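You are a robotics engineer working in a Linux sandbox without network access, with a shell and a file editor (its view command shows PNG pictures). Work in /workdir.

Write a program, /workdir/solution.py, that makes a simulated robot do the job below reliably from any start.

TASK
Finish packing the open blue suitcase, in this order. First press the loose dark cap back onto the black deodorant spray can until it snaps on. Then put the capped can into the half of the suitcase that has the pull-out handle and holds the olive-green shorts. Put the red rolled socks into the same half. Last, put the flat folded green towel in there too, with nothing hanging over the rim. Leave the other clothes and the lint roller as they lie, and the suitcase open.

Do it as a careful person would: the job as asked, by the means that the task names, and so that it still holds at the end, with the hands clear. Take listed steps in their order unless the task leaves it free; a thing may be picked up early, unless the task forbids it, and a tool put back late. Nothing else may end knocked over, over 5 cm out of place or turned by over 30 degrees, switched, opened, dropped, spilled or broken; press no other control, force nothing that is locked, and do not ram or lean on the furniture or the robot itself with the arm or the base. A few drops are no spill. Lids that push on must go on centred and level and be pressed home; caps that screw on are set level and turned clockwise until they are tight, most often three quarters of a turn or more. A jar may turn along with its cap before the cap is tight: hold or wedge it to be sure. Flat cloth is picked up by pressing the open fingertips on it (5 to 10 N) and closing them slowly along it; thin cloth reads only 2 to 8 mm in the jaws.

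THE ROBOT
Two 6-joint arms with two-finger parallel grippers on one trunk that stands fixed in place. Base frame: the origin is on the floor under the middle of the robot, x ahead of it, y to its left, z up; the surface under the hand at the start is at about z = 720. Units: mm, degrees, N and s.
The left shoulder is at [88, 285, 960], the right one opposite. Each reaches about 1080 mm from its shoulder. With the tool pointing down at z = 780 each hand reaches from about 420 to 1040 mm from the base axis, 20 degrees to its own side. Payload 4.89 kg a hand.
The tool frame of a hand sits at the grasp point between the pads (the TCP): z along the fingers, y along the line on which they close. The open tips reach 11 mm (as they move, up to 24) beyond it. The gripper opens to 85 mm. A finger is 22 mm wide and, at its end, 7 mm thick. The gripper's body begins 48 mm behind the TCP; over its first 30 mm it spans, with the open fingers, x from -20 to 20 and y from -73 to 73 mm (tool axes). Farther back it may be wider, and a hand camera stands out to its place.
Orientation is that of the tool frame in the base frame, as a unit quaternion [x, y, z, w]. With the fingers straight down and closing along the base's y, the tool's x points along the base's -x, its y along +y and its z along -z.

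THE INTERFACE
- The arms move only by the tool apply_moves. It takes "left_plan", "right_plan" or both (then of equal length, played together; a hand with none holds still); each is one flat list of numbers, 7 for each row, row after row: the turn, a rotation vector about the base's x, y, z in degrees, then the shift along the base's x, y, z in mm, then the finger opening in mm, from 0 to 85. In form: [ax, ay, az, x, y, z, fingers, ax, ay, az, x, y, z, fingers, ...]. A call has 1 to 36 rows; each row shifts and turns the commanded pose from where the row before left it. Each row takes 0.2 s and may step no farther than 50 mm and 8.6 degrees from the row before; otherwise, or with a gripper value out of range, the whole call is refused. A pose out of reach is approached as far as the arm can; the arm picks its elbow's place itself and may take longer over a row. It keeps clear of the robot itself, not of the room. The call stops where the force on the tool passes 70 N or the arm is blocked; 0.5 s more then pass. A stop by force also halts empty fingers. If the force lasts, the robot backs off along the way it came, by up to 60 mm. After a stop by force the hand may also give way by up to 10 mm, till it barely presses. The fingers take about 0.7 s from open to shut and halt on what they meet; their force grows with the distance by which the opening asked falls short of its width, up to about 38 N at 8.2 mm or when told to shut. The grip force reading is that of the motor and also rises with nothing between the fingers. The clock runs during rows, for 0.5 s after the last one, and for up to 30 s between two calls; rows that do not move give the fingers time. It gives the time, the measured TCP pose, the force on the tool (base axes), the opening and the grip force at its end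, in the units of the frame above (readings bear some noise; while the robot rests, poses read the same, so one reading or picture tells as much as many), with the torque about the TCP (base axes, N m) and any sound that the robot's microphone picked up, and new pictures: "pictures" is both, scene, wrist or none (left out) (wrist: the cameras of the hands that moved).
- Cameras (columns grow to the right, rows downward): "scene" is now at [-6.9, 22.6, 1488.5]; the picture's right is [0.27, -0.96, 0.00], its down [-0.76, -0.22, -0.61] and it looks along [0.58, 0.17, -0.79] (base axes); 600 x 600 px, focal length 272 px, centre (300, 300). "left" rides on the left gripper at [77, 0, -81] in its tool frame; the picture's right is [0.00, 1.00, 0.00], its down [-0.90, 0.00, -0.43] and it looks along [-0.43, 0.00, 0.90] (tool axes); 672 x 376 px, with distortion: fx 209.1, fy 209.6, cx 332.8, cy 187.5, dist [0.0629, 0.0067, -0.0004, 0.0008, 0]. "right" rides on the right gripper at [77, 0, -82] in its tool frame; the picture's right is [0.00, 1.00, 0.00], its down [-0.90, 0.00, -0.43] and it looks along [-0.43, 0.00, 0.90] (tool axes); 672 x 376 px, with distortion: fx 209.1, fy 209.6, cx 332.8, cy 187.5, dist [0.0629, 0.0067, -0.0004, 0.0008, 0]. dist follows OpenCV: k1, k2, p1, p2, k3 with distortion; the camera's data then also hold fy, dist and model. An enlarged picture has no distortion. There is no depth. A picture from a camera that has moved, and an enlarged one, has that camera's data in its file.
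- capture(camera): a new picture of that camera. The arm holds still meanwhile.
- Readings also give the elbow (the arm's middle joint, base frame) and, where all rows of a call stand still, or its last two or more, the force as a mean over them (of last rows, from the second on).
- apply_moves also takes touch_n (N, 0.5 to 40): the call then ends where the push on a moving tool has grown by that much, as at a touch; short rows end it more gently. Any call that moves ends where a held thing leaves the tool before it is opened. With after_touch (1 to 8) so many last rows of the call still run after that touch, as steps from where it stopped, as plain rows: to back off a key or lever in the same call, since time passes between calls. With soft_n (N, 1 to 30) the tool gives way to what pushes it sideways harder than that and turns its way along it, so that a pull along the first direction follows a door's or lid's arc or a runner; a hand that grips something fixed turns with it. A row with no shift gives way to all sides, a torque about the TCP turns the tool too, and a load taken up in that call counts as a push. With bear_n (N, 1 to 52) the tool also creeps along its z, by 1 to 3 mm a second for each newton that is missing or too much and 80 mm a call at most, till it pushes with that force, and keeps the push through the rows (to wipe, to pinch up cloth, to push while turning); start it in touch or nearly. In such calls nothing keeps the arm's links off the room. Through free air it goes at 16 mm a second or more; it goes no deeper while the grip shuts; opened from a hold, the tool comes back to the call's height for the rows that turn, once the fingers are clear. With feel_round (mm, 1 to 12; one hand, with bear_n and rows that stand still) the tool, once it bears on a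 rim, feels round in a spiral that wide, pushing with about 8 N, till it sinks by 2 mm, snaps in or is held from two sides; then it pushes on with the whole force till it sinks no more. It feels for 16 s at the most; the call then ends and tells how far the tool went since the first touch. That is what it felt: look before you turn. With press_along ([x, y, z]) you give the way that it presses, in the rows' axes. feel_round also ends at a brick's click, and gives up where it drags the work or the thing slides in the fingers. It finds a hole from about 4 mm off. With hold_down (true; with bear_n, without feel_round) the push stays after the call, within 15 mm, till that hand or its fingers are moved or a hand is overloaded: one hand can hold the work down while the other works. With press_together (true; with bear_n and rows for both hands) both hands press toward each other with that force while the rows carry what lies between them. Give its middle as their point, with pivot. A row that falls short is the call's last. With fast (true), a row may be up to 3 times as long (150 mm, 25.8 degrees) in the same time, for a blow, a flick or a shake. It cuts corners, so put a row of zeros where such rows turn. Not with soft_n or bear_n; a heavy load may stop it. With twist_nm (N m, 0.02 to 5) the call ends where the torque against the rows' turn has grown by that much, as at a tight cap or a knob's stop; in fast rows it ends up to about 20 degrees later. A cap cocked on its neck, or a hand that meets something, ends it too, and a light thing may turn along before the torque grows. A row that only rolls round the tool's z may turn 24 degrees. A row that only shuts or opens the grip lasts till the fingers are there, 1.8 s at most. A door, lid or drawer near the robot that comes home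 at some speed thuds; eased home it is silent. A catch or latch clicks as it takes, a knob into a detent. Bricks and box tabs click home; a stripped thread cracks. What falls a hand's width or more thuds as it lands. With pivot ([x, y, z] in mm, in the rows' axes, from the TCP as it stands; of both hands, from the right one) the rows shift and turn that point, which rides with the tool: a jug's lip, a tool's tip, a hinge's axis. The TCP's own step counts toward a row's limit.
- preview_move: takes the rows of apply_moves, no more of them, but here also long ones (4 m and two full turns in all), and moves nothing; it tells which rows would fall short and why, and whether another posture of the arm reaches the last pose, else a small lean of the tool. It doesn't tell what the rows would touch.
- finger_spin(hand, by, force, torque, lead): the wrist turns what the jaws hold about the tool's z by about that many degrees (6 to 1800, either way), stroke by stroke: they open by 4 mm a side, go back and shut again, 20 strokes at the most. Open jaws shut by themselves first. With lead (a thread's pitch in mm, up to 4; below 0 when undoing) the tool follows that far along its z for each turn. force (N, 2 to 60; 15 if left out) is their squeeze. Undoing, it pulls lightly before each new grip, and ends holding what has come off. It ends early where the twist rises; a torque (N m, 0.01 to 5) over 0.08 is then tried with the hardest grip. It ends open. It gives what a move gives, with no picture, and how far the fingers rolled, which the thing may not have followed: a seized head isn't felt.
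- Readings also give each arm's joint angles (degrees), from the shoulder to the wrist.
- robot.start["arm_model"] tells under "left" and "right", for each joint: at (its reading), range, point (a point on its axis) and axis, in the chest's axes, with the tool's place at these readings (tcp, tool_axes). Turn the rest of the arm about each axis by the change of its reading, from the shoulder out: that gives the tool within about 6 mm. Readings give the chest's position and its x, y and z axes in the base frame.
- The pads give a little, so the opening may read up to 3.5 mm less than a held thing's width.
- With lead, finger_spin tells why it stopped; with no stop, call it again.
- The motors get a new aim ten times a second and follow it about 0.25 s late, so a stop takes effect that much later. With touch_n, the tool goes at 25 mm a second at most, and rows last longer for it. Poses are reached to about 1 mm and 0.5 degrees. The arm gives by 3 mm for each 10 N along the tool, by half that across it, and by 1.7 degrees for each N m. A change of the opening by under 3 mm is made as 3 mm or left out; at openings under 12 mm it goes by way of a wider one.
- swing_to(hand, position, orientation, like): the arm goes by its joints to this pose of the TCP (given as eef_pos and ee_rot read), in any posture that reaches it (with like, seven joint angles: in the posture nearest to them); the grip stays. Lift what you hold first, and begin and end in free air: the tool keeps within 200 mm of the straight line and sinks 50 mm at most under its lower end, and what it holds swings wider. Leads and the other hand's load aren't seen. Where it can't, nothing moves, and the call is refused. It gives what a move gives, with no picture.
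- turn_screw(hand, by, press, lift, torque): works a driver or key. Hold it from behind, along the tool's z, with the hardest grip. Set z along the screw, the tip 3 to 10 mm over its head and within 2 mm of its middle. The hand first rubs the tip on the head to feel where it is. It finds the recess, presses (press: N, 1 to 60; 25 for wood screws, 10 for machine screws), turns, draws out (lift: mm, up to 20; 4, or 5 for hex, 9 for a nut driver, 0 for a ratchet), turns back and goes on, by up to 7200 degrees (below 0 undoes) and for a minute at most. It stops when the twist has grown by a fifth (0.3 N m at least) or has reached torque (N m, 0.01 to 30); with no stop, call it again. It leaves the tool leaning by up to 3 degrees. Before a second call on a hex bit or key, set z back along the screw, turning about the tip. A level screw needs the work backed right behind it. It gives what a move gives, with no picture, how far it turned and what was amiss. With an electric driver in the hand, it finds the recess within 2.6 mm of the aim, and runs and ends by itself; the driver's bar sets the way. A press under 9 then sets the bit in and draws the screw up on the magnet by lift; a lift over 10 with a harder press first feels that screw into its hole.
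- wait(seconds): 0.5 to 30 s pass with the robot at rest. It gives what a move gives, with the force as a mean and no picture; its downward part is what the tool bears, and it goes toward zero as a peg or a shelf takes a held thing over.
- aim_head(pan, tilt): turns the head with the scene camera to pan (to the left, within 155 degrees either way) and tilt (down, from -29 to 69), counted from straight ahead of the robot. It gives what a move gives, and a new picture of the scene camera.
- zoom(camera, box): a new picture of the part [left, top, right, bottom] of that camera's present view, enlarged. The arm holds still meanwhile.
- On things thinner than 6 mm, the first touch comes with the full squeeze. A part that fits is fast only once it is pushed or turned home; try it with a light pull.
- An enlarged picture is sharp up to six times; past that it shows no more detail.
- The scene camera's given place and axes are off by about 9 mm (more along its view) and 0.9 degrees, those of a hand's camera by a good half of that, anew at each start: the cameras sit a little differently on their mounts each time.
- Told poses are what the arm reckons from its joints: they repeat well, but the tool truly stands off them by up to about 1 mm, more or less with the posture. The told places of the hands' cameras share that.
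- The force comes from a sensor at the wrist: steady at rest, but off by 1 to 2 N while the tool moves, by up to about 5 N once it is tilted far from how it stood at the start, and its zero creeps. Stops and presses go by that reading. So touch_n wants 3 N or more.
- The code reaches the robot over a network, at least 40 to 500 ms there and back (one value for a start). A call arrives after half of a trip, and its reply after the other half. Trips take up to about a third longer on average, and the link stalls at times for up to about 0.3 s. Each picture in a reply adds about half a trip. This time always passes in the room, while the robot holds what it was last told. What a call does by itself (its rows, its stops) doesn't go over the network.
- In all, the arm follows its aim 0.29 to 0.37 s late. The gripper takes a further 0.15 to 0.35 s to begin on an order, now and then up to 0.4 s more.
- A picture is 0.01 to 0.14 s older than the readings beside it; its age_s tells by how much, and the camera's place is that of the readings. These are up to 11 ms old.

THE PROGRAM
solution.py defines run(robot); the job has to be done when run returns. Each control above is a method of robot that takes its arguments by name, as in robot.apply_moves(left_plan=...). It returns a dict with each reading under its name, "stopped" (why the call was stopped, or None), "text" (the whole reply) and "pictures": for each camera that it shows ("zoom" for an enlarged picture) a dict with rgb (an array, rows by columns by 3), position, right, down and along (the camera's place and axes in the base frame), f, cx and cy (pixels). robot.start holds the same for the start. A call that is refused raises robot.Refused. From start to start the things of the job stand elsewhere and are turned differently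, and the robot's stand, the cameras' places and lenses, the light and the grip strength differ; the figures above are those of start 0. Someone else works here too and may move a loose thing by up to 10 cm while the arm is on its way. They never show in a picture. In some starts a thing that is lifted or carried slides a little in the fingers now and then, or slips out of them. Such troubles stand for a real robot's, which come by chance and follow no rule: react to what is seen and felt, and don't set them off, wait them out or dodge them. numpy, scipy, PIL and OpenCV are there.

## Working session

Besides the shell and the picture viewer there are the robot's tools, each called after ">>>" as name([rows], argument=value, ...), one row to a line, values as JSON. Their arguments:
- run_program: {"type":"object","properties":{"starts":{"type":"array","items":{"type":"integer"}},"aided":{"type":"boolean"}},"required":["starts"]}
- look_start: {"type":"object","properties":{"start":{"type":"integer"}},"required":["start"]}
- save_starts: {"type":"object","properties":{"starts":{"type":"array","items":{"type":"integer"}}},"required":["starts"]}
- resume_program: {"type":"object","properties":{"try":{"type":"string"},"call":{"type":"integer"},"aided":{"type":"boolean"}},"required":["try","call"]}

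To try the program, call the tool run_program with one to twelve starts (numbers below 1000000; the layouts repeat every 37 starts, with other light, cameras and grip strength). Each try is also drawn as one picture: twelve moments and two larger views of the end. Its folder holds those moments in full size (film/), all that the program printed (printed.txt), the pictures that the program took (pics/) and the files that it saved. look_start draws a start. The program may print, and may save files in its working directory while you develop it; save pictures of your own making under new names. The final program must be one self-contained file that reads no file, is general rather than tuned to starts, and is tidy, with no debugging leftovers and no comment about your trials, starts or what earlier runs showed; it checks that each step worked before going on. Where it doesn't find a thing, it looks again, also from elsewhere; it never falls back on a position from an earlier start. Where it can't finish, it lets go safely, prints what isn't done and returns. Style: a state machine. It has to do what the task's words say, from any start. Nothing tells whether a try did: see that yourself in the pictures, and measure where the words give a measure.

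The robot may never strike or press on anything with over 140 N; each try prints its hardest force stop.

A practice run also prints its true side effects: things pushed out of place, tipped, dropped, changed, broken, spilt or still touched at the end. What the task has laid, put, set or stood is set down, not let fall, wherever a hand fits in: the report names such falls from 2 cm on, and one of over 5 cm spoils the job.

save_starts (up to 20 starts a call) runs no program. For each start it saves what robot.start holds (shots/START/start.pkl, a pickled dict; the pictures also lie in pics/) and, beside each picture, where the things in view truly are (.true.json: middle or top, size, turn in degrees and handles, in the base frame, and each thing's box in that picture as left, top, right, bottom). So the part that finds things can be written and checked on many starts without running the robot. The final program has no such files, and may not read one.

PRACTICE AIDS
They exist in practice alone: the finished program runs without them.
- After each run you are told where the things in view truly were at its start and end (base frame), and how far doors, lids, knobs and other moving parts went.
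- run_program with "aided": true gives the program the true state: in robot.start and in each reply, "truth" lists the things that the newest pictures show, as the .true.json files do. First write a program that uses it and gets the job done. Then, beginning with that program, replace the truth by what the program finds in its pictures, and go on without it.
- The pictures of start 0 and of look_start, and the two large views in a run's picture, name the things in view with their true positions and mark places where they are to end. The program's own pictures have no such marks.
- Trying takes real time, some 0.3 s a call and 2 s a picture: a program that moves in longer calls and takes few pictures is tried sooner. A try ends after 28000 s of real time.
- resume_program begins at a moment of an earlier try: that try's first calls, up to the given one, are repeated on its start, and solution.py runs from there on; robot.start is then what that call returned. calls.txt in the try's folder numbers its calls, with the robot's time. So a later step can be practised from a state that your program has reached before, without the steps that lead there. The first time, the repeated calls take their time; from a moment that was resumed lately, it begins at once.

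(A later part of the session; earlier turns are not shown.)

>>> run_program(starts=[0,6,2,1], aided=true)

```text
start 0: the program ran to its end; ended at 513 s after 231 calls; force stops 1, the hardest at 70 N; side effects: olive shorts was pushed out of place; picture: runs/022_start0/film.png
truly, at the start (base frame, mm): deodorant can middle [242.0, 136.0, 797.0], turned -142.0 degrees; suitcase middle [511.0, -134.0, 780.0], turned -90.0 degrees; clean rolled socks middle [700.0, 120.0, 748.0]; folded towel middle [352.0, 650.0, 725.0], its own corners [[457.0, 801.0, 723.0], [449.0, 799.0, 729.0], [450.0, 501.0, 728.0], [453.0, 503.0, 723.0]], 53% lying open; baggage label middle [528.0, 67.0, 816.0], its own corners [[497.0, 66.0, 794.0], [568.0, 69.0, 798.0], [537.0, 67.0, 829.0], [514.0, 67.0, 835.0]], 24% lying open; suitcase pull handle middle [407.0, -148.0, 734.0], slid to 0.0 (shut 0.0, open 400.0); olive shorts middle [331.0, -106.0, 770.0], its own corners (two of the hem, then the upper outer ends) [[258.0, 11.0, 792.0], [258.0, -207.0, 756.0], [416.0, -184.0, 747.0], [373.0, 26.0, 747.0]], the middle of its top edge [374.0, -105.0, 747.0], 27% lying open; back left castor middle [802.0, 11.0, 754.0], turned to 2.2 degrees (shut 0.0, open 360.0); back left wheel middle [822.0, 1.0, 754.0], turned to -0.0 degrees (shut 0.0, open 360.0); lid middle [350.0, 110.0, 741.0], turned -90.0 degrees; dirt-bike t-shirt middle [539.0, 327.0, 726.0], its own corners (two of the hem, then the upper outer ends) [[229.0, 272.0, 731.0], [228.0, 269.0, 727.0], [728.0, 295.0, 725.0], [708.0, 422.0, 732.0]], the middle of its top edge [808.0, 373.0, 722.0], 51% lying open; grey lint roller roll middle [532.0, 213.0, 748.0], turned to -0.7 degrees (shut 0.0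, open 360.0)
truly, at the end (base frame, mm): deodorant can middle [242.0, 136.0, 797.0], turned -142.0 degrees; suitcase middle [462.0, -136.0, 780.0], turned -84.0 degrees; clean rolled socks middle [700.0, 120.0, 748.0]; folded towel middle [352.0, 650.0, 725.0], its own corners [[457.0, 801.0, 723.0], [449.0, 799.0, 729.0], [450.0, 501.0, 728.0], [453.0, 503.0, 723.0]], 53% lying open; lock-side suitcase hook middle [370.0, -775.0, 815.0], turned to 90.0 degrees (shut 0.0, open 90.0); suitcase lid middle [505.0, -553.0, 750.0], turned to 180.0 degrees (shut 0.0, open 180.0); wheel-side suitcase hook middle [724.0, -739.0, 815.0], turned to 90.0 degrees (shut 0.0, open 90.0)
truly, parts that move: suitcase pull handle slides from 0 (shut) to 400 (open) mm: 0 at the start, 0 to 0.2 on the way, 0 at the end; back left castor turns from 0 (shut) to 360 (open) degrees: 2.2 at the start, -6.3 to 31.7 on the way, 21.5 at the end; back left wheel turns from 0 (shut) to 360 (open) degrees: -0 at the start, -405.1 to -0 on the way, -398.8 at the end; grey lint roller roll turns from 0 (shut) to 360 (open) degrees: -0.7 at the start, -7 to -0.7 on the way, -7 at the end; suitcase lid turns from 0 (shut) to 180 (open) degrees: 180 at the start, 149.1 to 180 on the way, 180 at the end; pull handle release button slides from 0 (shut) to 4 (open) mm: -0 at the start, -0 to -0 on the way, -0 at the end; first lock dial turns from 0 (shut) to 324 (open) degrees: 144 at the start, 144 to 144 on the way, 144 at the end; second lock dial turns from 0 (shut) to 324 (open) degrees: 72 at the start, 72 to 72 on the way, 72 at the end
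MESS lay_cap 38
call 131 t 295.2 TURN_CAP: the hand could not get round the cap
call 148 t 328.6 SEAT_CAP: the left arm was stopped on its way (stopped in row 6 (right hand): the arm was blocked; the commanded pose is now the measured one)
the left arm was stopped on its way (stopped in row 2 (right hand): the arm was blocked; the commanded pose is now the measured one)
call 168 t 370.4 TURN_CAP: the top of the cap was not felt
call 183 t 404.8 TURN_CAP: the top of the cap was not felt
call 198 t 440.0 TURN_CAP: the top of the cap was not felt
call 213 t 472.5 TURN_CAP: the top of the cap was not felt
call 228 t 505.5 TURN_CAP: the top of the cap was not felt
Not done: cap the can and pack it; pack the socks; pack the towel
end turn_cap t 512.8 calls 232 cpu 66

start 6: the program ran to its end; ended at 369 s after 149 calls; force stops 0; side effects: none; picture: runs/022_start6/film.png
truly, at the start (base frame, mm): deodorant can middle [343.0, 183.0, 797.0], turned -74.0 degrees; suitcase middle [612.0, -84.0, 780.0], turned -90.0 degrees; clean rolled socks middle [800.0, 170.0, 748.0]; folded towel middle [452.0, 700.0, 725.0], its own corners [[557.0, 852.0, 723.0], [549.0, 849.0, 729.0], [550.0, 551.0, 728.0], [553.0, 553.0, 723.0]], 53% lying open; olive shorts middle [431.0, -56.0, 770.0], its own corners (two of the hem, then the upper outer ends) [[358.0, 61.0, 792.0], [358.0, -157.0, 756.0], [516.0, -134.0, 747.0], [473.0, 76.0, 747.0]], the middle of its top edge [474.0, -55.0, 747.0], 27% lying open; lint roller middle [555.0, 258.0, 745.0], turned -86.0 degrees; dirt-bike t-shirt middle [639.0, 377.0, 726.0], its own corners (two of the hem, then the upper outer ends) [[329.0, 322.0, 731.0], [328.0, 319.0, 727.0], [828.0, 345.0, 725.0], [808.0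, 472.0, 732.0]], the middle of its top edge [908.0, 424.0, 722.0], 51% lying open; suitcase pull handle middle [507.0, -98.0, 734.0], slid to 0.0 (shut 0.0, open 400.0); grey lint roller roll middle [632.0, 263.0, 748.0], turned to -0.7 degrees (shut 0.0, open 360.0); baggage label middle [628.0, 118.0, 816.0], its own corners [[597.0, 117.0, 794.0], [668.0, 119.0, 798.0], [637.0, 118.0, 829.0], [614.0, 117.0, 835.0]], 24% lying open; third lock dial middle [457.0, 102.0, 782.0], turned to 252.0 degrees (shut 0.0, open 324.0); second lock dial middle [442.0, 102.0, 782.0], turned to 72.0 degrees (shut 0.0, open 324.0); first lock dial middle [428.0, 102.0, 782.0], turned to 144.0 degrees (shut 0.0, open 324.0); lid middle [450.0, 160.0, 741.0], turned -90.0 degrees
truly, at the end (base frame, mm): deodorant can middle [791.0, -111.0, 770.0], turned 0.0 degrees; suitcase middle [612.0, -84.0, 780.0], turned -90.0 degrees; clean rolled socks middle [795.0, 30.0, 774.0]; folded towel middle [631.0, -82.0, 755.0], its own corners [[740.0, 25.0, 749.0], [742.0, 67.0, 749.0], [741.0, -223.0, 749.0], [689.0, -161.0, 749.0]], 51% lying open; lock-side suitcase hook middle [455.0, -710.0, 815.0], turned to 90.0 degrees (shut 0.0, open 90.0); suitcase lid middle [612.0, -503.0, 750.0], turned to 180.0 degrees (shut 0.0, open 180.0)
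truly, parts that move: suitcase pull handle slides from 0 (shut) to 400 (open) mm: 0 at the start, 0 to 0 on the way, 0 at the end; grey lint roller roll turns from 0 (shut) to 360 (open) degrees: -0.7 at the start, -9.6 to -0.6 on the way, -9.6 at the end; third lock dial turns from 0 (shut) to 324 (open) degrees: 252 at the start, 252 to 252 on the way, 252 at the end; second lock dial turns from 0 (shut) to 324 (open) degrees: 72 at the start, 72 to 72 on the way, 72 at the end; first lock dial turns from 0 (shut) to 324 (open) degrees: 144 at the start, 144 to 144 on the way, 144 at the end; suitcase lid turns from 0 (shut) to 180 (open) degrees: 180 at the start, 180 to 180 on the way, 180 at the end; pull handle release button slides from 0 (shut) to 4 (open) mm: -0 at the start, -0 to -0 on the way, -0 at the end; lid inner castor turns from 0 (shut) to 360 (open) degrees: 2.2 at the start, 2.2 to 2.2 on the way, 2.2 at the end
MESS lay_can 41
end inspect t 369.3 calls 150 cpu 19

start 2: the program ran to its end; ended at 309 s after 131 calls; force stops 0; side effects: none; picture: runs/022_start2/film.png
truly, at the start (base frame, mm): deodorant can middle [329.0, 92.0, 797.0], turned 165.0 degrees; suitcase middle [611.0, -184.0, 780.0], turned -90.0 degrees; clean rolled socks middle [800.0, 70.0, 748.0]; folded towel middle [452.0, 600.0, 725.0], its own corners [[557.0, 751.0, 723.0], [549.0, 749.0, 729.0], [550.0, 451.0, 728.0], [553.0, 453.0, 723.0]], 53% lying open; baggage label middle [628.0, 17.0, 816.0], its own corners [[597.0, 16.0, 794.0], [668.0, 19.0, 798.0], [637.0, 17.0, 829.0], [614.0, 17.0, 835.0]], 24% lying open; olive shorts middle [431.0, -156.0, 770.0], its own corners (two of the hem, then the upper outer ends) [[358.0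, -39.0, 792.0], [358.0, -257.0, 756.0], [516.0, -234.0, 747.0], [473.0, -24.0, 747.0]], the middle of its top edge [474.0, -155.0, 747.0], 27% lying open; lint roller middle [555.0, 158.0, 745.0], turned -86.0 degrees; grey lint roller roll middle [632.0, 163.0, 748.0], turned to -0.7 degrees (shut 0.0, open 360.0); first lock dial middle [428.0, 2.0, 782.0], turned to 144.0 degrees (shut 0.0, open 324.0); suitcase pull handle middle [507.0, -198.0, 734.0], slid to 0.0 (shut 0.0, open 400.0); lid middle [450.0, 60.0, 741.0], turned -90.0 degrees; dirt-bike t-shirt middle [639.0, 277.0, 726.0], its own corners (two of the hem, then the upper outer ends) [[329.0, 222.0, 731.0], [328.0, 219.0, 727.0], [828.0, 245.0, 725.0], [808.0, 371.0, 732.0]], the middle of its top edge [908.0, 323.0, 722.0], 51% lying open; pull handle release button middle [325.0, -198.0, 734.0], slid to -0.0 (shut 0.0, open 4.0)
truly, at the end (base frame, mm): deodorant can middle [329.0, 92.0, 797.0], turned 165.0 degrees; suitcase middle [611.0, -184.0, 780.0], turned -90.0 degrees; clean rolled socks middle [800.0, 70.0, 748.0]; folded towel middle [452.0, 600.0, 725.0], its own corners [[557.0, 751.0, 723.0], [549.0, 749.0, 729.0], [550.0, 451.0, 728.0], [553.0, 453.0, 723.0]], 53% lying open; lock-side suitcase hook middle [455.0, -810.0, 815.0], turned to 90.0 degrees (shut 0.0, open 90.0); suitcase lid middle [612.0, -603.0, 750.0], turned to 180.0 degrees (shut 0.0, open 180.0)
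truly, parts that move: grey lint roller roll turns from 0 (shut) to 360 (open) degrees: -0.7 at the start, -27.7 to -0.7 on the way, -27.7 at the end; first lock dial turns from 0 (shut) to 324 (open) degrees: 144 at the start, 144 to 144 on the way, 144 at the end; suitcase pull handle slides from 0 (shut) to 400 (open) mm: 0 at the start, 0 to 0 on the way, 0 at the end; pull handle release button slides from 0 (shut) to 4 (open) mm: -0 at the start, -0 to -0 on the way, -0 at the end; suitcase lid turns from 0 (shut) to 180 (open) degrees: 180 at the start, 180 to 180 on the way, 180 at the end; second lock dial turns from 0 (shut) to 324 (open) degrees: 72 at the start, 72 to 72 on the way, 72 at the end; third lock dial turns from 0 (shut) to 324 (open) degrees: 252 at the start, 252 to 252 on the way, 252 at the end; back left wheel turns from 0 (shut) to 360 (open) degrees: -0 at the start, -0 to -0 on the way, -0 at the end
MESS lay_cap 38
call 104 t 254.3 TURN_CAP: no hand can reach it
call 109 t 263.4 PROBE_CAP: no hand can reach it
call 114 t 272.8 PROBE_CAP: no hand can reach it
call 119 t 281.9 PROBE_CAP: no hand can reach it
call 124 t 292.5 PROBE_CAP: no hand can reach it
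call 129 t 302.4 PROBE_CAP: no hand can reach it
Not done: cap the can and pack it; pack the socks; pack the towel
end probe_cap t 308.6 calls 132 cpu 73

start 1: the program ran to its end; ended at 389 s after 154 calls; force stops 0; side effects: none; picture: runs/022_start1/film.png
truly, at the start (base frame, mm): deodorant can middle [332.0, 85.0, 797.0], turned -23.0 degrees; suitcase middle [561.0, -184.0, 780.0], turned -90.0 degrees; clean rolled socks middle [750.0, 70.0, 748.0]; folded towel middle [402.0, 600.0, 725.0], its own corners [[507.0, 751.0, 723.0], [499.0, 749.0, 729.0], [500.0, 451.0, 728.0], [503.0, 453.0, 723.0]], 53% lying open; baggage label middle [578.0, 17.0, 816.0], its own corners [[547.0, 16.0, 794.0], [618.0, 19.0, 798.0], [587.0, 17.0, 829.0], [564.0, 17.0, 835.0]], 24% lying open; lint roller middle [505.0, 158.0, 745.0], turned -86.0 degrees; grey lint roller roll middle [582.0, 163.0, 748.0], turned to -0.7 degrees (shut 0.0, open 360.0); dirt-bike t-shirt middle [589.0, 277.0, 726.0], its own corners (two of the hem, then the upper outer ends) [[279.0, 222.0, 731.0], [278.0, 219.0, 727.0], [778.0, 245.0, 725.0], [758.0, 372.0, 732.0]], the middle of its top edge [858.0, 323.0, 722.0], 51% lying open; third lock dial middle [407.0, 2.0, 782.0], turned to 252.0 degrees (shut 0.0, open 324.0); second lock dial middle [392.0, 2.0, 782.0], turned to 72.0 degrees (shut 0.0, open 324.0); lid middle [400.0, 60.0, 741.0], turned -90.0 degrees; first lock dial middle [378.0, 2.0, 782.0], turned to 144.0 degrees (shut 0.0, open 324.0); back right wheel middle [872.0, -345.0, 754.0], turned to 0.0 degrees (shut 0.0, open 360.0); suitcase pull handle middle [457.0, -198.0, 734.0], slid to 0.0 (shut 0.0, open 400.0)
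truly, at the end (base frame, mm): deodorant can middle [739.0, -212.0, 770.0], turned 180.0 degrees; suitcase middle [561.0, -184.0, 780.0], turned -90.0 degrees; clean rolled socks middle [744.0, -67.0, 774.0]; folded towel middle [574.0, -184.0, 759.0], its own corners [[647.0, -88.0, 749.0], [642.0, -75.0, 752.0], [707.0, -273.0, 749.0], [545.0, -259.0, 749.0]], 41% lying open; lock-side suitcase hook middle [405.0, -810.0, 815.0], turned to 90.0 degrees (shut 0.0, open 90.0); suitcase lid middle [562.0, -603.0, 750.0], turned to 180.0 degrees (shut 0.0, open 180.0)
truly, parts that move: grey lint roller roll turns from 0 (shut) to 360 (open) degrees: -0.7 at the start, -0.7 to -0.7 on the way, -0.7 at the end; third lock dial turns from 0 (shut) to 324 (open) degrees: 252 at the start, 252 to 252 on the way, 252 at the end; second lock dial turns from 0 (shut) to 324 (open) degrees: 72 at the start, 72 to 72 on the way, 72 at the end; first lock dial turns from 0 (shut) to 324 (open) degrees: 144 at the start, 144 to 144 on the way, 144 at the end; back right wheel turns from 0 (shut) to 360 (open) degrees: 0 at the start, 0 to 0 on the way, 0 at the end; suitcase pull handle slides from 0 (shut) to 400 (open) mm: 0 at the start, 0 to 0 on the way, 0 at the end; suitcase lid turns from 0 (shut) to 180 (open) degrees: 180 at the start, 180 to 180 on the way, 180 at the end; lock-side suitcase hook turns from 0 (shut) to 90 (open) degrees: 90 at the start, 90 to 90 on the way, 90 at the end
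MESS lay_can 54
end inspect t 388.7 calls 155 cpu 82
```

```bash
cd /workdir; python3 dev/log.py 0 22 152 cap notes | cut -c1-250 | head -70; python3 dev/log.py 0 131 152 cap | cut -c1-200
```

```text
22 zoom left cap[350,110,741]t0
     > best 0.89 ; spot cap left cap [349.1, 111.5, 741.5] up err [-0.9, 1.5, 0.5]
23 39.0 turn_cap  [429.0,641.2,1100.1] Fz 0.1 w 85.1  
24 zoom scene 
     > plan left o62.0 sl150.0 room 16 z [-0.0, -0.5, -0.87] goal [458.0, 122.0, 744.0]
25 43.5 turn_cap  [349.4,144.6,929.8] Fz 1.4 w 62.3  cap[350,110,741]t0
26 zoom left cap[350,110,741]t0
     > best 0.75 0.47 ; check cap 1.2 cap [348.8, 110.3, 741.5] down err [-1.2, 0.3, 0.5]
27 48.4 turn_cap touch=4.0 [349.3,145.0,834.7] Fz 1.7 w 62.3  cap[350,110,741]t0
28 zoom left cap[350,110,741]t0
     > best 0.55 0.21 ; check cap 0.5 cap [348.3, 110.2, 741.5] down err [-1.7, 0.2, 0.5]
29 53.3 turn_cap touch=4.0 [347.3,114.7,747.2] Fz 2.0 w 62.3  cap[350,110,741]t0
30 54.6 turn_cap  [347.3,114.7,747.3] Fz 2.0 w 47.9  cap[348,110,741]t0
31 56.9 turn_cap  [346.2,114.8,956.2] Fz 0.6 w 47.9  cap[347,110,950]t0
32 63.0 turn_cap  [347.1,114.9,955.9] Fz 2.5 w 47.9  cap[347,109,951]t90
33 65.3 turn_cap  [458.3,127.5,847.8] Fz 2.9 w 47.9  cap[459,122,843]t90
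34 70.5 turn_cap touch=4.5 [458.0,127.1,748.8] Fz 3.5 w 47.9 stopped in row 23 (left h cap[458,121,744]t90
35 71.8 turn_cap  [457.9,127.1,748.8] Fz 3.1 w 61.9  cap[455,122,744]t90
36 74.5 turn_cap  [457.5,180.0,954.7] Fz 2.2 w 61.9  cap[455,122,744]t90
37 77.6 turn_cap  [492.6,154.3,968.8] Fz -0.2 w 85.1  cap[455,122,744]t90
38 zoom left cap[455,122,744]t90
     > best 0.51 0.37 ; best 0.70 0.70 ; spot cap left cap [451.6, 121.1, 744.0] -90 err [-3.4, -0.9, 0.0]
39 81.5 size_up  [283.4,159.5,967.3] Fz 0.1 w 85.1  cap[455,122,744]t90
40 zoom left cap[455,122,744]t90
     > best 0.82 0.41 ; spot can left bare [241.1, 137.3, 797.0] up err [-0.9, 1.3, 0.0]
41 84.6 size_up  [484.6,154.6,967.8] Fz 0.0 w 85.1  cap[455,122,744]t90
42 zoom left cap[455,122,744]t90
     > best 0.51 0.41 ; best 0.77 0.76 ; spot cap left cap [453.7, 121.5, 744.0] -89 err [-1.3, -0.5, 0.0]
43 89.9 turn_cap  [430.8,640.0,1099.6] Fz 0.0 w 85.1  
44 zoom scene 
     > plan left o62.0 sl68.0 room -28 z [-0.0, 0.37, -0.93] goal [394.0, 122.0, 742.0] ; plan left o0.0 sl90.0 room 13 z [0.0, 0.0, -1.0] goal [454.0, 114.0, 792.0]
45 94.1 turn_cap  [453.9,114.4,827.7] Fz 0.2 w 0.0  cap[455,122,744]t90
46 95.0 turn_cap  [454.1,114.8,827.8] Fz 0.4 w 0.0  cap[455,122,744]t90
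47 98.0 turn_cap touch=3.5 [455.0,114.7,790.3] Fz 1.7 w 0.0 stopped in row 12 (left h cap[454,122,744]t90
48 100.8 turn_cap bear_=5.0 [454.3,156.2,797.0] Fz 4.5 w 0.0  cap[454,139,750]t124
49 101.9 turn_cap  [454.1,157.0,834.9] Fz -0.3 w 0.0  cap[454,111,744]t90
50 103.8 turn_cap  [440.6,75.3,967.6] Fz -0.1 w 85.1  cap[454,111,744]t90
51 zoom left cap[454,111,744]t90
     > best 0.56 0.43 ; best 0.71 0.71 ; spot cap left cap [453.2, 112.5, 744.0] 90 err [-0.8, 1.5, 0.0] ; plan left o62.0 sl68.0 room -28 z [0.0, 0.37, -0.93] goal [394.0, 122.0, 742.0] ; plan left o0.0 sl90.0 room 4 z [0.0, 0.0, -1.0] goal [453.0, 
52 107.8 turn_cap  [452.8,105.8,827.2] Fz 0.1 w 0.0  cap[454,111,744]t90
53 108.7 turn_cap  [452.8,105.8,827.2] Fz 0.4 w 0.0  cap[454,111,744]t90
54 111.6 turn_cap touch=3.5 [453.5,105.6,790.5] Fz 1.1 w 0.0 stopped in row 12 (left h cap[454,111,744]t90
55 114.5 turn_cap bear_=5.0 [453.2,146.8,796.7] Fz 3.3 w 0.0  cap[454,128,750]t125
56 115.8 turn_cap  [452.8,147.4,834.6] Fz -0.4 w 0.0  cap[452,100,744]t90
57 117.8 turn_cap  [440.0,66.8,967.8] Fz 0.2 w 85.1  cap[452,100,744]t90
58 zoom left cap[452,100,744]t90
     > best 0.55 0.47 ; best 0.76 0.76 ; spot cap left cap [451.7, 101.4, 744.0] 89 err [-0.3, 1.4, 0.0] ; plan left o62.0 sl68.0 room -31 z [0.0, 0.37, -0.93] goal [394.0, 122.0, 742.0] ; plan left o0.0 sl90.0 room -7 z [0.0, 0.0, -1.0] goal [452.0,
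59 121.1 turn_cap  [452.2,94.8,826.6] Fz 0.5 w 0.0  cap[452,100,744]t90
60 122.0 turn_cap  [451.9,94.7,826.6] Fz 1.0 w 0.0  cap[452,100,744]t90
61 125.0 turn_cap touch=3.5 [452.1,94.8,790.6] Fz 0.7 w 0.0 stopped in row 12 (left h cap[454,100,744]t90
62 127.9 turn_cap bear_=5.0 [452.6,136.0,796.6] Fz 3.7 w 0.0  cap[454,118,750]t124
63 129.0 turn_cap  [452.3,136.1,835.1] Fz -0.1 w 0.0  cap[454,93,744]t90
64 130.9 turn_cap  [437.8,56.0,967.3] Fz 0.0 w 85.1  cap[454,93,744]t90
65 zoom left cap[454,93,744]t90
     > best 0.48 0.42 ; best 0.56 0.55 ; spot cap left None
66 136.2 turn_cap  [429.7,639.9,1100.2] Fz -0.4 w 85.1  
67 zoom scene 
     > best 0.61 ; best 0.66 0.66 ; spot cap scene cap [537.5, 176.2, 744.0] -88 err [83.5, 83.2, 0.0]
68 145.9 turn_cap  [561.0,136.0,968.6] Fz 0.1 w 85.1  cap[454,93,744]t90
69 zoom left cap[454,93,744]t90
     > best 0.31 0.27 ; best 0.45 0.45 ; spot cap left None
70 150.8 turn_cap  [429.8,638.7,1099.8] Fz 0.1 w 85.1  
71 zoom scene 
     > best 0.48 0.43 ; best 0.66 0.66 ; spot cap scene cap [537.1, 178.5, 744.0] -88 err [83.1, 85.5, 0.0]
72 159.9 turn_cap  [559.7,136.9,967.7] Fz 0.3 w 85.1  cap[454,93,744]t90
73 zoom left cap[454,93,744]t90
     > best 0.31 0.29 ; best 0.45 0.45 ; spot cap left None
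74 163.8 turn_cap  [429.6,640.3,1099.6] Fz 0.2 w 85.1  
75 zoom left 
     > best 0.49 0.32 ; best 0.49 0.34 ; spot cap left None
131 zoom left 
     > best 0.61 0.36 ; best 0.61 0.45 ; spot cap left cap [821.2, -0.0, 741.5] up err [367.2, -93.0, -2.5] ; ! Failed the hand could not get round the cap
132 297.4 turn_cap  [855.3,1.2,954.4] Fz -0.2 w 85.1  
133 301.5 size_up  [197.1,149.3,967.7] Fz 0.5 w 85.1  cap[454,93,744]t90
134 zoom left cap[454,93,744]t90
     > best 0.78 0.31 ; spot can left bare [240.9, 137.0, 797.0] up err [-1.1, 1.0, 0.0]
135 305.5 size_up  [773.7,0.8,968.4] Fz 0.5 w 85.1  cap[454,93,744]t90
136 zoom left cap[454,93,744]t90
     > best 0.72 0.34 ; spot cap left cap [820.5, -1.0, 741.5] up err [366.5, -94.0, -2.5] ; plan left o0.0 sl0.0 room 16 z [0.0, 0.0, -1.0] goal [821.0, -1.0, 787.0]
137 307.6 probe_cap  [821.1,-0.7,822.7] Fz 0.4 w 0.0  cap[454,93,744]t90
138 308.4 probe_cap  [821.1,-0.9,822.2] Fz 0.2 w 0.0  cap[454,93,744]t90
139 311.2 probe_cap touch=3.5 [820.9,-1.9,791.0] Fz 0.9 w 0.0 stopped in row 11 (left h cap[454,93,744]t90
140 312.5 probe_cap  [821.2,-0.9,850.7] Fz -0.5 w 0.0  cap[454,93,744]t90
     > plan left o62.0 sl0.0 room -0 z [0.0, 0.0, -1.0] goal [821.0, -1.0, 742.0]
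141 313.8 take_cap  [820.4,-1.2,929.5] Fz 0.1 w 61.9  cap[454,93,744]t90
142 zoom left cap[454,93,744]t90
     > best 0.69 0.30 ; check cap 2.1 cap [822.5, -0.4, 741.5] up err [368.5, -93.4, -2.5]
143 318.1 take_cap touch=4.0 [819.9,-1.3,846.8] Fz 0.4 w 61.9  cap[454,93,744]t90
144 zoom left cap[454,93,744]t90
     > best 0.60 0.34 ; check cap 1.1 cap [822.2, 0.6, 741.5] up err [368.2, -92.4, -2.5]
145 323.3 take_cap touch=4.0 [821.8,0.8,755.5] Fz 0.9 w 61.9 stopped in row 20 (left h cap[454,93,744]t90
146 324.6 take_cap  [821.7,1.5,755.4] Fz 0.8 w 52.8  cap[454,93,744]t90
147 326.9 take_cap  [819.9,-0.3,955.6] Fz -12.7 w 52.8  cap[454,93,744]t90
148 328.6 seat_cap  [742.3,26.2,954.8] Fz -14.0 w 52.8 stopped in row 6 (right h cap[454,93,744]t90
     > ! Failed the left arm was stopped on its way (stopped in row 6 (right hand): the arm was blocked; the commanded pose is now the measured one)
149 330.3 seat_cap  [742.5,24.6,956.9] Fz -14.9 w 52.8  cap[454,93,744]t90
150 331.2 seat_cap  [748.1,25.2,961.1] Fz -8.8 w 52.8 stopped in row 2 (right h cap[454,93,744]t90
151 333.6 seat_cap  [748.4,25.4,957.3] Fz 0.5 w 67.6  cap[473,94,744]t90
152 334.5 seat_cap  [748.5,25.5,956.9] Fz 0.3 w 67.6  cap[473,94,744]t90
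```

```bash
cd /workdir && python3 dev/log.py 1 0 40 cap | cut -c1-200
```

```text
0 0.0  start  [523.4,200.4,1055.6] Fz 0.0 w 85.2  cap[400,60,741]t0
1 2.9 survey  [429.7,641.0,1099.6] Fz -0.3 w 85.2  
2 5.5 survey R  [429.4,-640.4,1099.5] Fz -0.2 w 85.2  
3 zoom scene 
4 zoom scene 
     > best 0.43 0.33 ; best 0.43 0.33 ; spot can scene None
5 zoom scene 
     > best 0.42 0.35 ; best 0.43 0.42 ; spot can scene None
6 37.7 survey aim_head pan=-41.81503303044366 tilt=45.9345033437869 [430.1,640.5,1099.5] Fz 0.1 w 85.2  
7 zoom scene 
     > best 0.50 0.42 ; best 0.50 0.42 ; spot can scene None
8 zoom left 
     > best 0.20 0.20 ; best 0.37 0.37 ; spot can left None
9 zoom right 
     > best 0.20 0.18 ; best 0.36 0.34 ; spot can right None
10 66.8 survey  [585.1,53.5,1007.0] Fz 0.1 w 85.2  cap[400,60,741]t0
11 zoom left cap[400,60,741]t0
     > best 0.41 0.25 ; best 0.51 0.50 ; spot can left None
12 73.2 survey  [578.5,290.6,1007.2] Fz -0.3 w 85.2  cap[400,60,741]t0
13 zoom left cap[400,60,741]t0
     > best 0.27 0.27 ; best 0.53 0.44 ; spot can left bare [473.3, 152.8, 744.0] 4 err [141.3, 67.8, -53.0]
14 79.0 survey  [495.2,112.7,966.6] Fz -0.1 w 85.2  cap[400,60,741]t0
15 zoom left cap[400,60,741]t0
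     > best 0.23 0.21 ; best 0.37 0.33 ; spot can left None
16 82.8 survey  [325.4,54.6,1007.5] Fz 0.0 w 85.2  cap[400,60,741]t0
17 zoom left cap[400,60,741]t0
     > best 0.83 0.44 ; spot can left bare [333.0, 93.3, 797.0] up err [1.0, 8.3, 0.0]
18 84.3 survey  [343.9,49.4,967.4] Fz 0.6 w 85.2  cap[400,60,741]t0
19 zoom left cap[400,60,741]t0
     > best 0.81 0.39 ; spot can left bare [332.6, 93.0, 797.0] up err [0.6, 8.0, 0.0]
20 86.3 survey  [312.3,20.8,1007.8] Fz -0.5 w 85.2  cap[400,60,741]t0
21 zoom left cap[400,60,741]t0
     > best 0.92 0.48
22 89.7 survey  [293.4,103.9,943.1] Fz 0.2 w 85.2  cap[400,60,741]t0
23 zoom left cap[400,60,741]t0
     > best 0.72 0.29
24 91.4 survey  [396.3,179.6,943.3] Fz -0.2 w 85.2  cap[400,60,741]t0
25 zoom left cap[400,60,741]t0
     > best 0.75 0.37
26 93.4 survey  [343.6,-13.1,943.1] Fz -0.2 w 85.2  cap[400,60,741]t0
27 zoom left cap[400,60,741]t0
     > best 0.69 0.20
28 96.8 survey  [357.0,164.8,938.8] Fz -0.5 w 85.2  cap[400,60,741]t0
29 zoom left cap[400,60,741]t0
     > best 0.91 0.22 ; calib [0.37, 4.3, 5.41, -0.26, -0.2, 0.02]  [333.8, 86.6, 797.0] up err [1.8, 1.6, 0.0]
30 102.8 survey  [577.2,-127.0,1117.6] Fz -0.5 w 85.2  
31 zoom left 
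32 105.5 survey  [333.8,41.7,967.6] Fz -0.1 w 85.2  cap[400,60,741]t0
33 zoom left cap[400,60,741]t0
     > best 0.75 0.33 ; spot cap left cap [401.8, 61.5, 741.5] up err [1.8, 1.5, 0.5]
34 107.0 survey  [400.9,16.5,967.3] Fz -0.6 w 85.2  cap[400,60,741]t0
35 zoom left cap[400,60,741]t0
     > best 0.88 ; spot cap left cap [401.7, 61.8, 741.5] up err [1.7, 1.8, 0.5]
36 108.5 survey  [332.9,42.1,966.9] Fz -0.2 w 85.2  cap[400,60,741]t0
37 zoom left cap[400,60,741]t0
     > best 0.80 0.35 ; spot can left bare [334.0, 86.7, 797.0] up err [2.0, 1.7, 0.0]
38 113.7 survey  [430.1,639.8,1099.9] Fz -0.1 w 85.2  
39 115.6 survey aim_head pan=27.712430695942132 tilt=49.4727441324469 [430.2,639.0,1099.9] Fz -0.4 w 85.2  
40 zoom scene 
```

```bash
cd /workdir; ls; wc -l src/*; cat build.sh; cat src/a_head.py src/b_arm.py src/c_room.py
```

```text
__pycache__
build.sh
dev
pics
runs
shots
solution.py
src
start0
tmp
tools_a.py
tools_b.py
   84 src/a_head.py
  207 src/b_arm.py
  108 src/c_room.py
  262 src/d_picture.py
  277 src/e_eyes.py
   95 src/f_plan.py
  359 src/g_job.py
 1392 total
#!/bin/bash
cd /workdir
cat src/[a-h]_*.py > solution.py
[ "$1" = dev ] && cat ${2:-} dev/logwrap.py >> solution.py </dev/null
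python3 -m py_compile solution.py && wc -l solution.py
"""Cap the deodorant can, then pack the can, the socks and the towel into the suitcase.

Lengths are in mm, angles in degrees, forces in N; places are in the robot's base frame.
"""
import math
import re
from collections import Counter
from dataclasses import dataclass, replace
from enum import Enum, auto

import cv2
import numpy as np
from scipy import ndimage, optimize
from scipy.spatial.transform import Rotation

# Sizes of the things of the job.
TABLE_Z = 720.0
RADIUS = 24.0                   # of the can and of its cap
CAP_HEIGHT = 43.0
BODY_HEIGHT = 124.0             # the cap's seat on the can
COLLAR_HEIGHT = 141.0           # the metal ring round the nozzle
COLLAR_RADIUS = 16.0
BARE_HEIGHT = 154.0
CAPPED_HEIGHT = BODY_HEIGHT + CAP_HEIGHT
SOCKS_RADIUS = 28.0
SOCKS_LENGTH = 76.0
TOWEL_SIZE = (300.0, 210.0)
TOWEL_THICKNESS = 9.0
HALF_SIZE = np.array([547.0, 395.0])    # one half of the suitcase, over its rim
HALF_GAP = 6.0
CORNER_RADIUS = 56.0
WALL = 10.5
RIM_Z = TABLE_Z + 120.0
LINING_Z = TABLE_Z + 26.0
SHORTS_Z = LINING_Z + 40.0

# The robot's build.
SHOULDER_Z = 960.0
UPPER_ARM, FOREARM = 425.0, 392.0
WRIST_SIDE, WRIST_AHEAD, WRIST_TO_TCP = 134.0, 100.0, 242.0
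OPEN = 85.0
TRAVEL_Z = TABLE_Z + 235.0      # above all that stands on the table

UP = np.array([0.0, 0.0, 1.0])


# ---------------------------------------------------------------- geometry

def unit(v):
    return np.asarray(v, float) / np.linalg.norm(v)


def heading(degrees):
    """Level unit vector with this azimuth."""
    return np.array([math.cos(math.radians(degrees)), math.sin(math.radians(degrees)), 0.0])


def azimuth(v):
    return math.degrees(math.atan2(v[1], v[0]))


def at_height(p, z):
    return np.array([p[0], p[1], z], float)


def apart(p, q):
    """Level distance between two places."""
    return math.hypot(p[0] - q[0], p[1] - q[1])


def turned(axis, degrees):
    return Rotation.from_rotvec(unit(axis) * degrees, degrees=True).as_matrix()


def tool_axes(camera_side, tilt=0.0):
    """Tool pointing down with its camera toward this azimuth, its tip then swung that way by tilt."""
    x = heading(camera_side)
    y = np.cross(-UP, x)
    return turned(y, tilt) @ np.column_stack([x, y, -UP])


def tip_reach(opening):
    """How far the fingertips stand beyond the TCP."""
    return 24.0 - 13.0 * (opening / OPEN) ** 2


# ---------------------------------------------------------------- the arms

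class Failed(Exception):
    """A step did not work out; the message says why."""


class Slipped(Failed):
    """What a hand held has left its fingers."""

    def __init__(self, name, place):
        super().__init__(f"the {name} slipped out of the fingers")
        self.name, self.place = name, place


class Arm:
    """One arm: its reach, its motions and its latest readings."""

    def __init__(self, link, name):
        self.link, self.name = link, name
        self.side = 1.0 if name == "left" else -1.0
        self.base = np.array([60.0, 420.0 * self.side, SHOULDER_Z])
        self.opening = OPEN
        self.holding = None
        self.rest = (np.array([430.0, 640.0 * self.side, 1100.0]), tool_axes(180.0))

    def reading(self, key):
        return self.link.readings[f"{self.name}_{key}"]

    @property
    def place(self):
        return np.array(self.reading("eef_pos"), float)

    @property
    def axes(self):
        return Rotation.from_quat(self.reading("ee_rot")).as_matrix()

    @property
    def width(self):
        return float(self.reading("gripper_width"))

    def _wrist(self, place, pointing):
        """The wrist's centre, the arm plane's outward and sideways directions, and the wrist's axis."""
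        centre = place - WRIST_TO_TCP * pointing
        distance = max(apart(centre, self.base), WRIST_SIDE)
        outward = heading(azimuth(centre - self.base) + self.side * math.degrees(math.asin(WRIST_SIDE / distance)))
        sideways = np.cross(UP, outward)
        return centre, outward, sideways, np.cross(pointing, sideways)

    def roll(self, place, axes):
        """The last joint's angle at a pose."""
        zero = -unit(self._wrist(place, axes[:, 2])[3])
        return math.degrees(math.atan2(np.cross(zero, axes[:, 0]) @ axes[:, 2], zero @ axes[:, 0]))

    def ease(self, place, axes):
        """How far a pose lies inside the arm's reach, roughly in mm; below 0 it lies outside."""
        centre, outward, _, axis = self._wrist(place, axes[:, 2])
        arm = centre - WRIST_AHEAD * unit(axis) - self.base
        stretch = math.hypot(arm @ outward, arm[2])
        return min(UPPER_ARM + FOREARM - 3.0 - stretch, stretch - 150.0, apart(centre, self.base) - 215.0,
                   3.0 * (170.0 - abs(self.roll(place, axes))), 200.0 * (np.linalg.norm(axis) - 0.35))

    def shape(self, place, axes, opening):
        """Balls (centres, radii) that cover the hand, its camera and the wrist at a pose."""
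        half, tip = opening / 2.0, tip_reach(opening)
        finger = [(x, half + 4.0, tip - z, 5.0) for x in (-6.0, 6.0) for z in (5.0, 17.0, 29.0)]
        finger += [(0.0, half + 11.0, tip - 42.0, 14.0), (0.0, 0.75 * half + 22.0, tip - 62.0, 20.0),
                   (0.0, 0.25 * half + 42.0, -76.0, 20.0), (0.0, 20.0, -70.0, 20.0)]
        balls = np.array([(x, s * y, z, r) for x, y, z, r in finger for s in (-1.0, 1.0)]
                         + [(0.0, 0.0, -112.0, 42.0), (0.0, 0.0, -160.0, 46.0), (0.0, 0.0, -WRIST_TO_TCP, 62.0),
                            (82.0, 0.0, -93.0, 26.0), (55.0, 0.0, -110.0, 14.0)])
        centre, _, sideways, axis = self._wrist(place, axes[:, 2])
        inner = centre - WRIST_AHEAD * unit(axis)
        joints = [inner, inner + self.side * 127.0 * sideways]
        return np.vstack([place + balls[:, :3] @ axes.T, joints]), np.append(balls[:, 3], [62.0, 62.0])

    def _between(self, start, end, share):
        """The pose part way between two others, the last joint turning within its range."""
        (p0, a0), (p1, a1) = start, end
        place, pointing = p0 + share * (p1 - p0), unit(a0[:, 2] + share * (a1[:, 2] - a0[:, 2]))
        roll = (1.0 - share) * self.roll(p0, a0) + share * self.roll(p1, a1)
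        x = turned(pointing, roll) @ -unit(self._wrist(place, pointing)[3])
        return place, np.column_stack([x, np.cross(pointing, x), pointing])

    def _leg(self, start, end, step):
        """Rows from one pose to another."""
        turn = Rotation.from_matrix(end[1] @ start[1].T).as_rotvec(degrees=True)
        if np.linalg.norm(turn) < 30.0 and abs(self.roll(*start) - self.roll(*end)) < 180.0:
            count = max(1, math.ceil(np.linalg.norm(end[0] - start[0]) / step), math.ceil(np.linalg.norm(turn) / 7.0))
            return [[*(turn / count), *((end[0] - start[0]) / count), self.opening]] * count
        count = max(4, math.ceil(np.linalg.norm(end[0] - start[0]) / step))
        while True:
            poses = [self._between(start, end, share) for share in np.linspace(0.0, 1.0, count + 1)]
            rows = [[*Rotation.from_matrix(b[1] @ a[1].T).as_rotvec(degrees=True), *(b[0] - a[0]), self.opening]
                    for a, b in zip(poses, poses[1:])]
            if max(np.linalg.norm(row[:3]) for row in rows) <= 8.0:
                return rows
            count += 2

    def _play(self, rows, **options):
        """Runs rows, in as many calls as they need, and tells why they stopped early, if they did."""
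        for first in range(0, len(rows), 36):
            plan = [float(v) for row in rows[first:first + 36] for v in row]
            stopped = self.link.call("apply_moves", **{f"{self.name}_plan": plan}, **options)["stopped"]
            if self.holding and ("left the tool" in (stopped or "") or self.width < self.holding[1]):
                name, self.holding = self.holding[0], None
                raise Slipped(name, self.place)
            if stopped:
                return stopped
        return None

    def _rows(self, poses, step):
        rows, last = [], (self.place, self.axes)
        for place, axes in poses:
            pose = (np.array(place, float), last[1] if axes is None else axes)
            rows += self._leg(last, pose, step)
            last = pose
        return rows

    def follow(self, poses, step=45.0):
        """Goes through poses (place, axes or None) in free air."""
        stopped = self._play(self._rows(poses, step))
        if stopped and np.linalg.norm(self.place - poses[-1][0]) > 10.0:
            raise Failed(f"the {self.name} arm was stopped on its way ({stopped})")

    def go(self, place, axes=None, step=45.0):
        self.follow([(place, axes)], step)

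    def settle(self, place, axes):
        """Goes to a pose and takes up what is left of the way."""
        self.go(place, axes, 25.0)
        if np.linalg.norm(self.place - place) > 1.2:
            self.go(place, axes, 25.0)

    def feel_to(self, place, force, step=5.0):
        """Moves slowly toward a place; tells whether it touched something first."""
        return self._play(self._rows([(place, None)], step), touch_n=force) is not None

    def bear(self, force, rows, openings=()):
        """Pushes along the tool with this force, standing still or while the fingers shut."""
        plan = [[0.0] * 6 + [self.opening]] * rows + [[0.0] * 6 + [width] for width in openings]
        self.opening = plan[-1][-1]
        self._play(plan, bear_n=force)

    def drag(self, shift, force):
        """Moves level while it pushes down with this force."""
        self._play(self._rows([(self.place + shift, None)], 4.0), bear_n=force)

    def fingers(self, opening):
        """Opens or shuts the fingers and waits till they rest."""
        self.opening = float(opening)
        self._play([[0.0] * 6 + [self.opening]])
        if abs(self.width - opening) > 2.0 and self.reading("grasp_force") < 15.0:
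            self.link.call("wait", seconds=0.8)

    def let_go(self, opening):
        self.holding = None
        self.fingers(opening)

    def travel(self, place, axes, height=TRAVEL_Z, step=45.0):
        """Goes to a pose by a way that keeps at least this high."""
        start, poses = self.place, []
        if apart(start, place) > 25.0 or Rotation.from_matrix(axes @ self.axes.T).magnitude() > 0.2:
            if start[2] < height - 5.0:
                poses.append((at_height(start, height), None))
            if place[2] < height - 5.0:
                poses.append((at_height(place, height), axes))
        self.follow(poses + [(place, axes)], step)

    def park(self):
        if np.linalg.norm(self.place - self.rest[0]) > 5.0:
            self.travel(*self.rest)


class Link:
    """Passes calls on to the robot, keeps its latest readings and sounds, and lets one arm work at a time."""

    def __init__(self, robot):
        self.robot = robot
        self.readings = dict(robot.start)
        self.heard = []
        self.arms = Arm(self, "left"), Arm(self, "right")

    @property
    def snapped(self):
        """Whether the cap was heard to snap on, and not to pop off since."""
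        return self.heard[-1:] == ["snap"]

    def use(self, arm):
        if arm is not self.arm:
            self.arm.park()
        self.arm = arm
        return arm

    def park(self):
        for arm in self.arms:
            arm.park()

    def call(self, control, **arguments):
        reply = getattr(self.robot, control)(**arguments)
        self.readings.update(reply)
        for line in reply["text"].splitlines():
            if line.startswith("heard"):
                self.heard += re.findall("snap|pop", line)
        return reply


# ---------------------------------------------------------------- the room

@dataclass
class Thing:
    """Where a loose thing lies."""
    centre: np.ndarray
    axis: np.ndarray            # toward the head of the can or the cap, else its long way
    shape: object = None

    @property
    def upright(self):
        """Whether it stands on one of its ends."""
        return abs(self.axis[2]) > 0.9

    @property
    def top(self):
        return self.centre + (self.shape.length / 2.0 if self.upright else self.shape.radius) * UP

    def shifted(self, shift):
        return replace(self, centre=self.centre + shift)

    def spine(self):
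        """Places along its axis, from foot to head."""
        half = max(self.shape.length / 2.0 - self.shape.radius, 0.0)
        return self.centre + np.linspace(-half, half, 5)[:, None] * self.axis

    def posts(self):
        """Upright posts (x, y, radius, top) that cover it."""
        if self.upright:
            foot = self.centre[2] - self.shape.length / 2.0
            return [(*self.centre[:2], radius, foot + height + 4.0) for height, radius in self.shape.profile[1:]]
        return [(x, y, self.shape.radius + 3.0, z + self.shape.radius) for x, y, z in self.spine()]


@dataclass
class Cloth(Thing):
    """Where a cloth lies, and the places that it covers."""
    places: np.ndarray = None
    flat: bool = False


@dataclass
class Half:
    """One half of the open suitcase."""
    centre: np.ndarray
    yaw: float                  # of its long side, pointing away from the robot
    hinge: float = -1.0         # the side on which the other half lies: +1 left, -1 right
    shorts: tuple = (0.0, 0.0)  # the lowest and the highest (along, across) that the shorts cover

    def point(self, along, across, z=RIM_Z):
        return at_height(self.centre + along * heading(self.yaw) + across * heading(self.yaw + 90.0), z)

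    def local(self, points):
        offset = np.asarray(points, float)[..., :2] - self.centre[:2]
        return offset @ np.column_stack([heading(self.yaw)[:2], heading(self.yaw + 90.0)[:2]])

    def other(self):
        return Half(self.point(0.0, self.hinge * (HALF_SIZE[1] + HALF_GAP), 0.0), self.yaw, -self.hinge)

    def rim(self, inset=0.0):
        """Points along the rim, so far within its outer edge, and its direction at each."""
        (a, b), shares = HALF_SIZE / 2.0 - CORNER_RADIUS, np.linspace(-1.0, 1.0, 10)
        marks = [(a, share * b, 0.0) for share in shares] + [(share * a, b, 90.0) for share in shares]
        marks += [(a, b, 30.0), (a, b, 60.0), (-a, b, 120.0), (-a, b, 150.0)]
        marks += [(-along, -across, angle + 180.0) for along, across, angle in marks]
        points = [self.point(x, y) + (CORNER_RADIUS - inset) * heading(self.yaw + angle) for x, y, angle in marks]
        return np.array(points), np.array([heading(self.yaw + angle + 90.0) for _, _, angle in marks])

    def outside(self, points):
        """Level distance of points from the rim's outer edge, below 0 within it."""
        q = np.abs(self.local(points)) - (HALF_SIZE / 2.0 - CORNER_RADIUS)
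        return np.linalg.norm(np.maximum(q, 0.0), axis=-1) + np.minimum(q.max(axis=-1), 0.0) - CORNER_RADIUS

    def beside(self, points):
        """Level distance of points from the whole suitcase, below 0 within it."""
        return np.minimum(self.outside(points), self.other().outside(points))

    def holds(self, points, margin=0.0):
        return bool(np.all(self.outside(points) < -WALL - margin))

    def floor(self, points):
        """The height of what lies under points: the table, the lining or the shorts."""
        local = self.local(points)
        on_shorts = np.all((local > self.shorts[0]) & (local < self.shorts[1]), axis=-1)
        return np.where(on_shorts, SHORTS_Z, np.where(self.beside(points) < 0.0, LINING_Z, TABLE_Z))

    def _obstacles(self, points, posts):
        """The level distance of each point from the walls, the side handle and each upright post; and their tops."""
        along, across = self.local(points).T
        handle = np.maximum(np.abs(along) - 105.0, np.abs(across + self.hinge * (HALF_SIZE[1] / 2.0 + 12.0)) - 16.0)
        walls = np.abs(self.beside(points) + WALL / 2.0) - WALL / 2.0
        posts = np.reshape(posts, (-1, 4))
        to_posts = np.linalg.norm(points[:, None, :2] - posts[:, :2], axis=2) - posts[:, 2]
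        return np.column_stack([walls, handle, to_posts]), np.array([RIM_Z, RIM_Z, *posts[:, 3]])

    def level_gap(self, points, posts):
        return self._obstacles(points, posts)[0].min(axis=1)

    def clearance(self, balls, posts):
        """The least gap between balls and the floor or any obstacle."""
        centres, radii = balls
        level, tops = self._obstacles(centres, posts)
        above = centres[:, 2:] - tops
        gaps = np.where(level > 0.0, np.hypot(level, np.maximum(above, 0.0)), np.maximum(level, above)).min(axis=1)
        over_floor = centres[:, 2] - self.floor(centres) + np.where(radii > 15.0, -10.0, 8.0)
        return float((np.minimum(gaps, over_floor) - radii).min())
```

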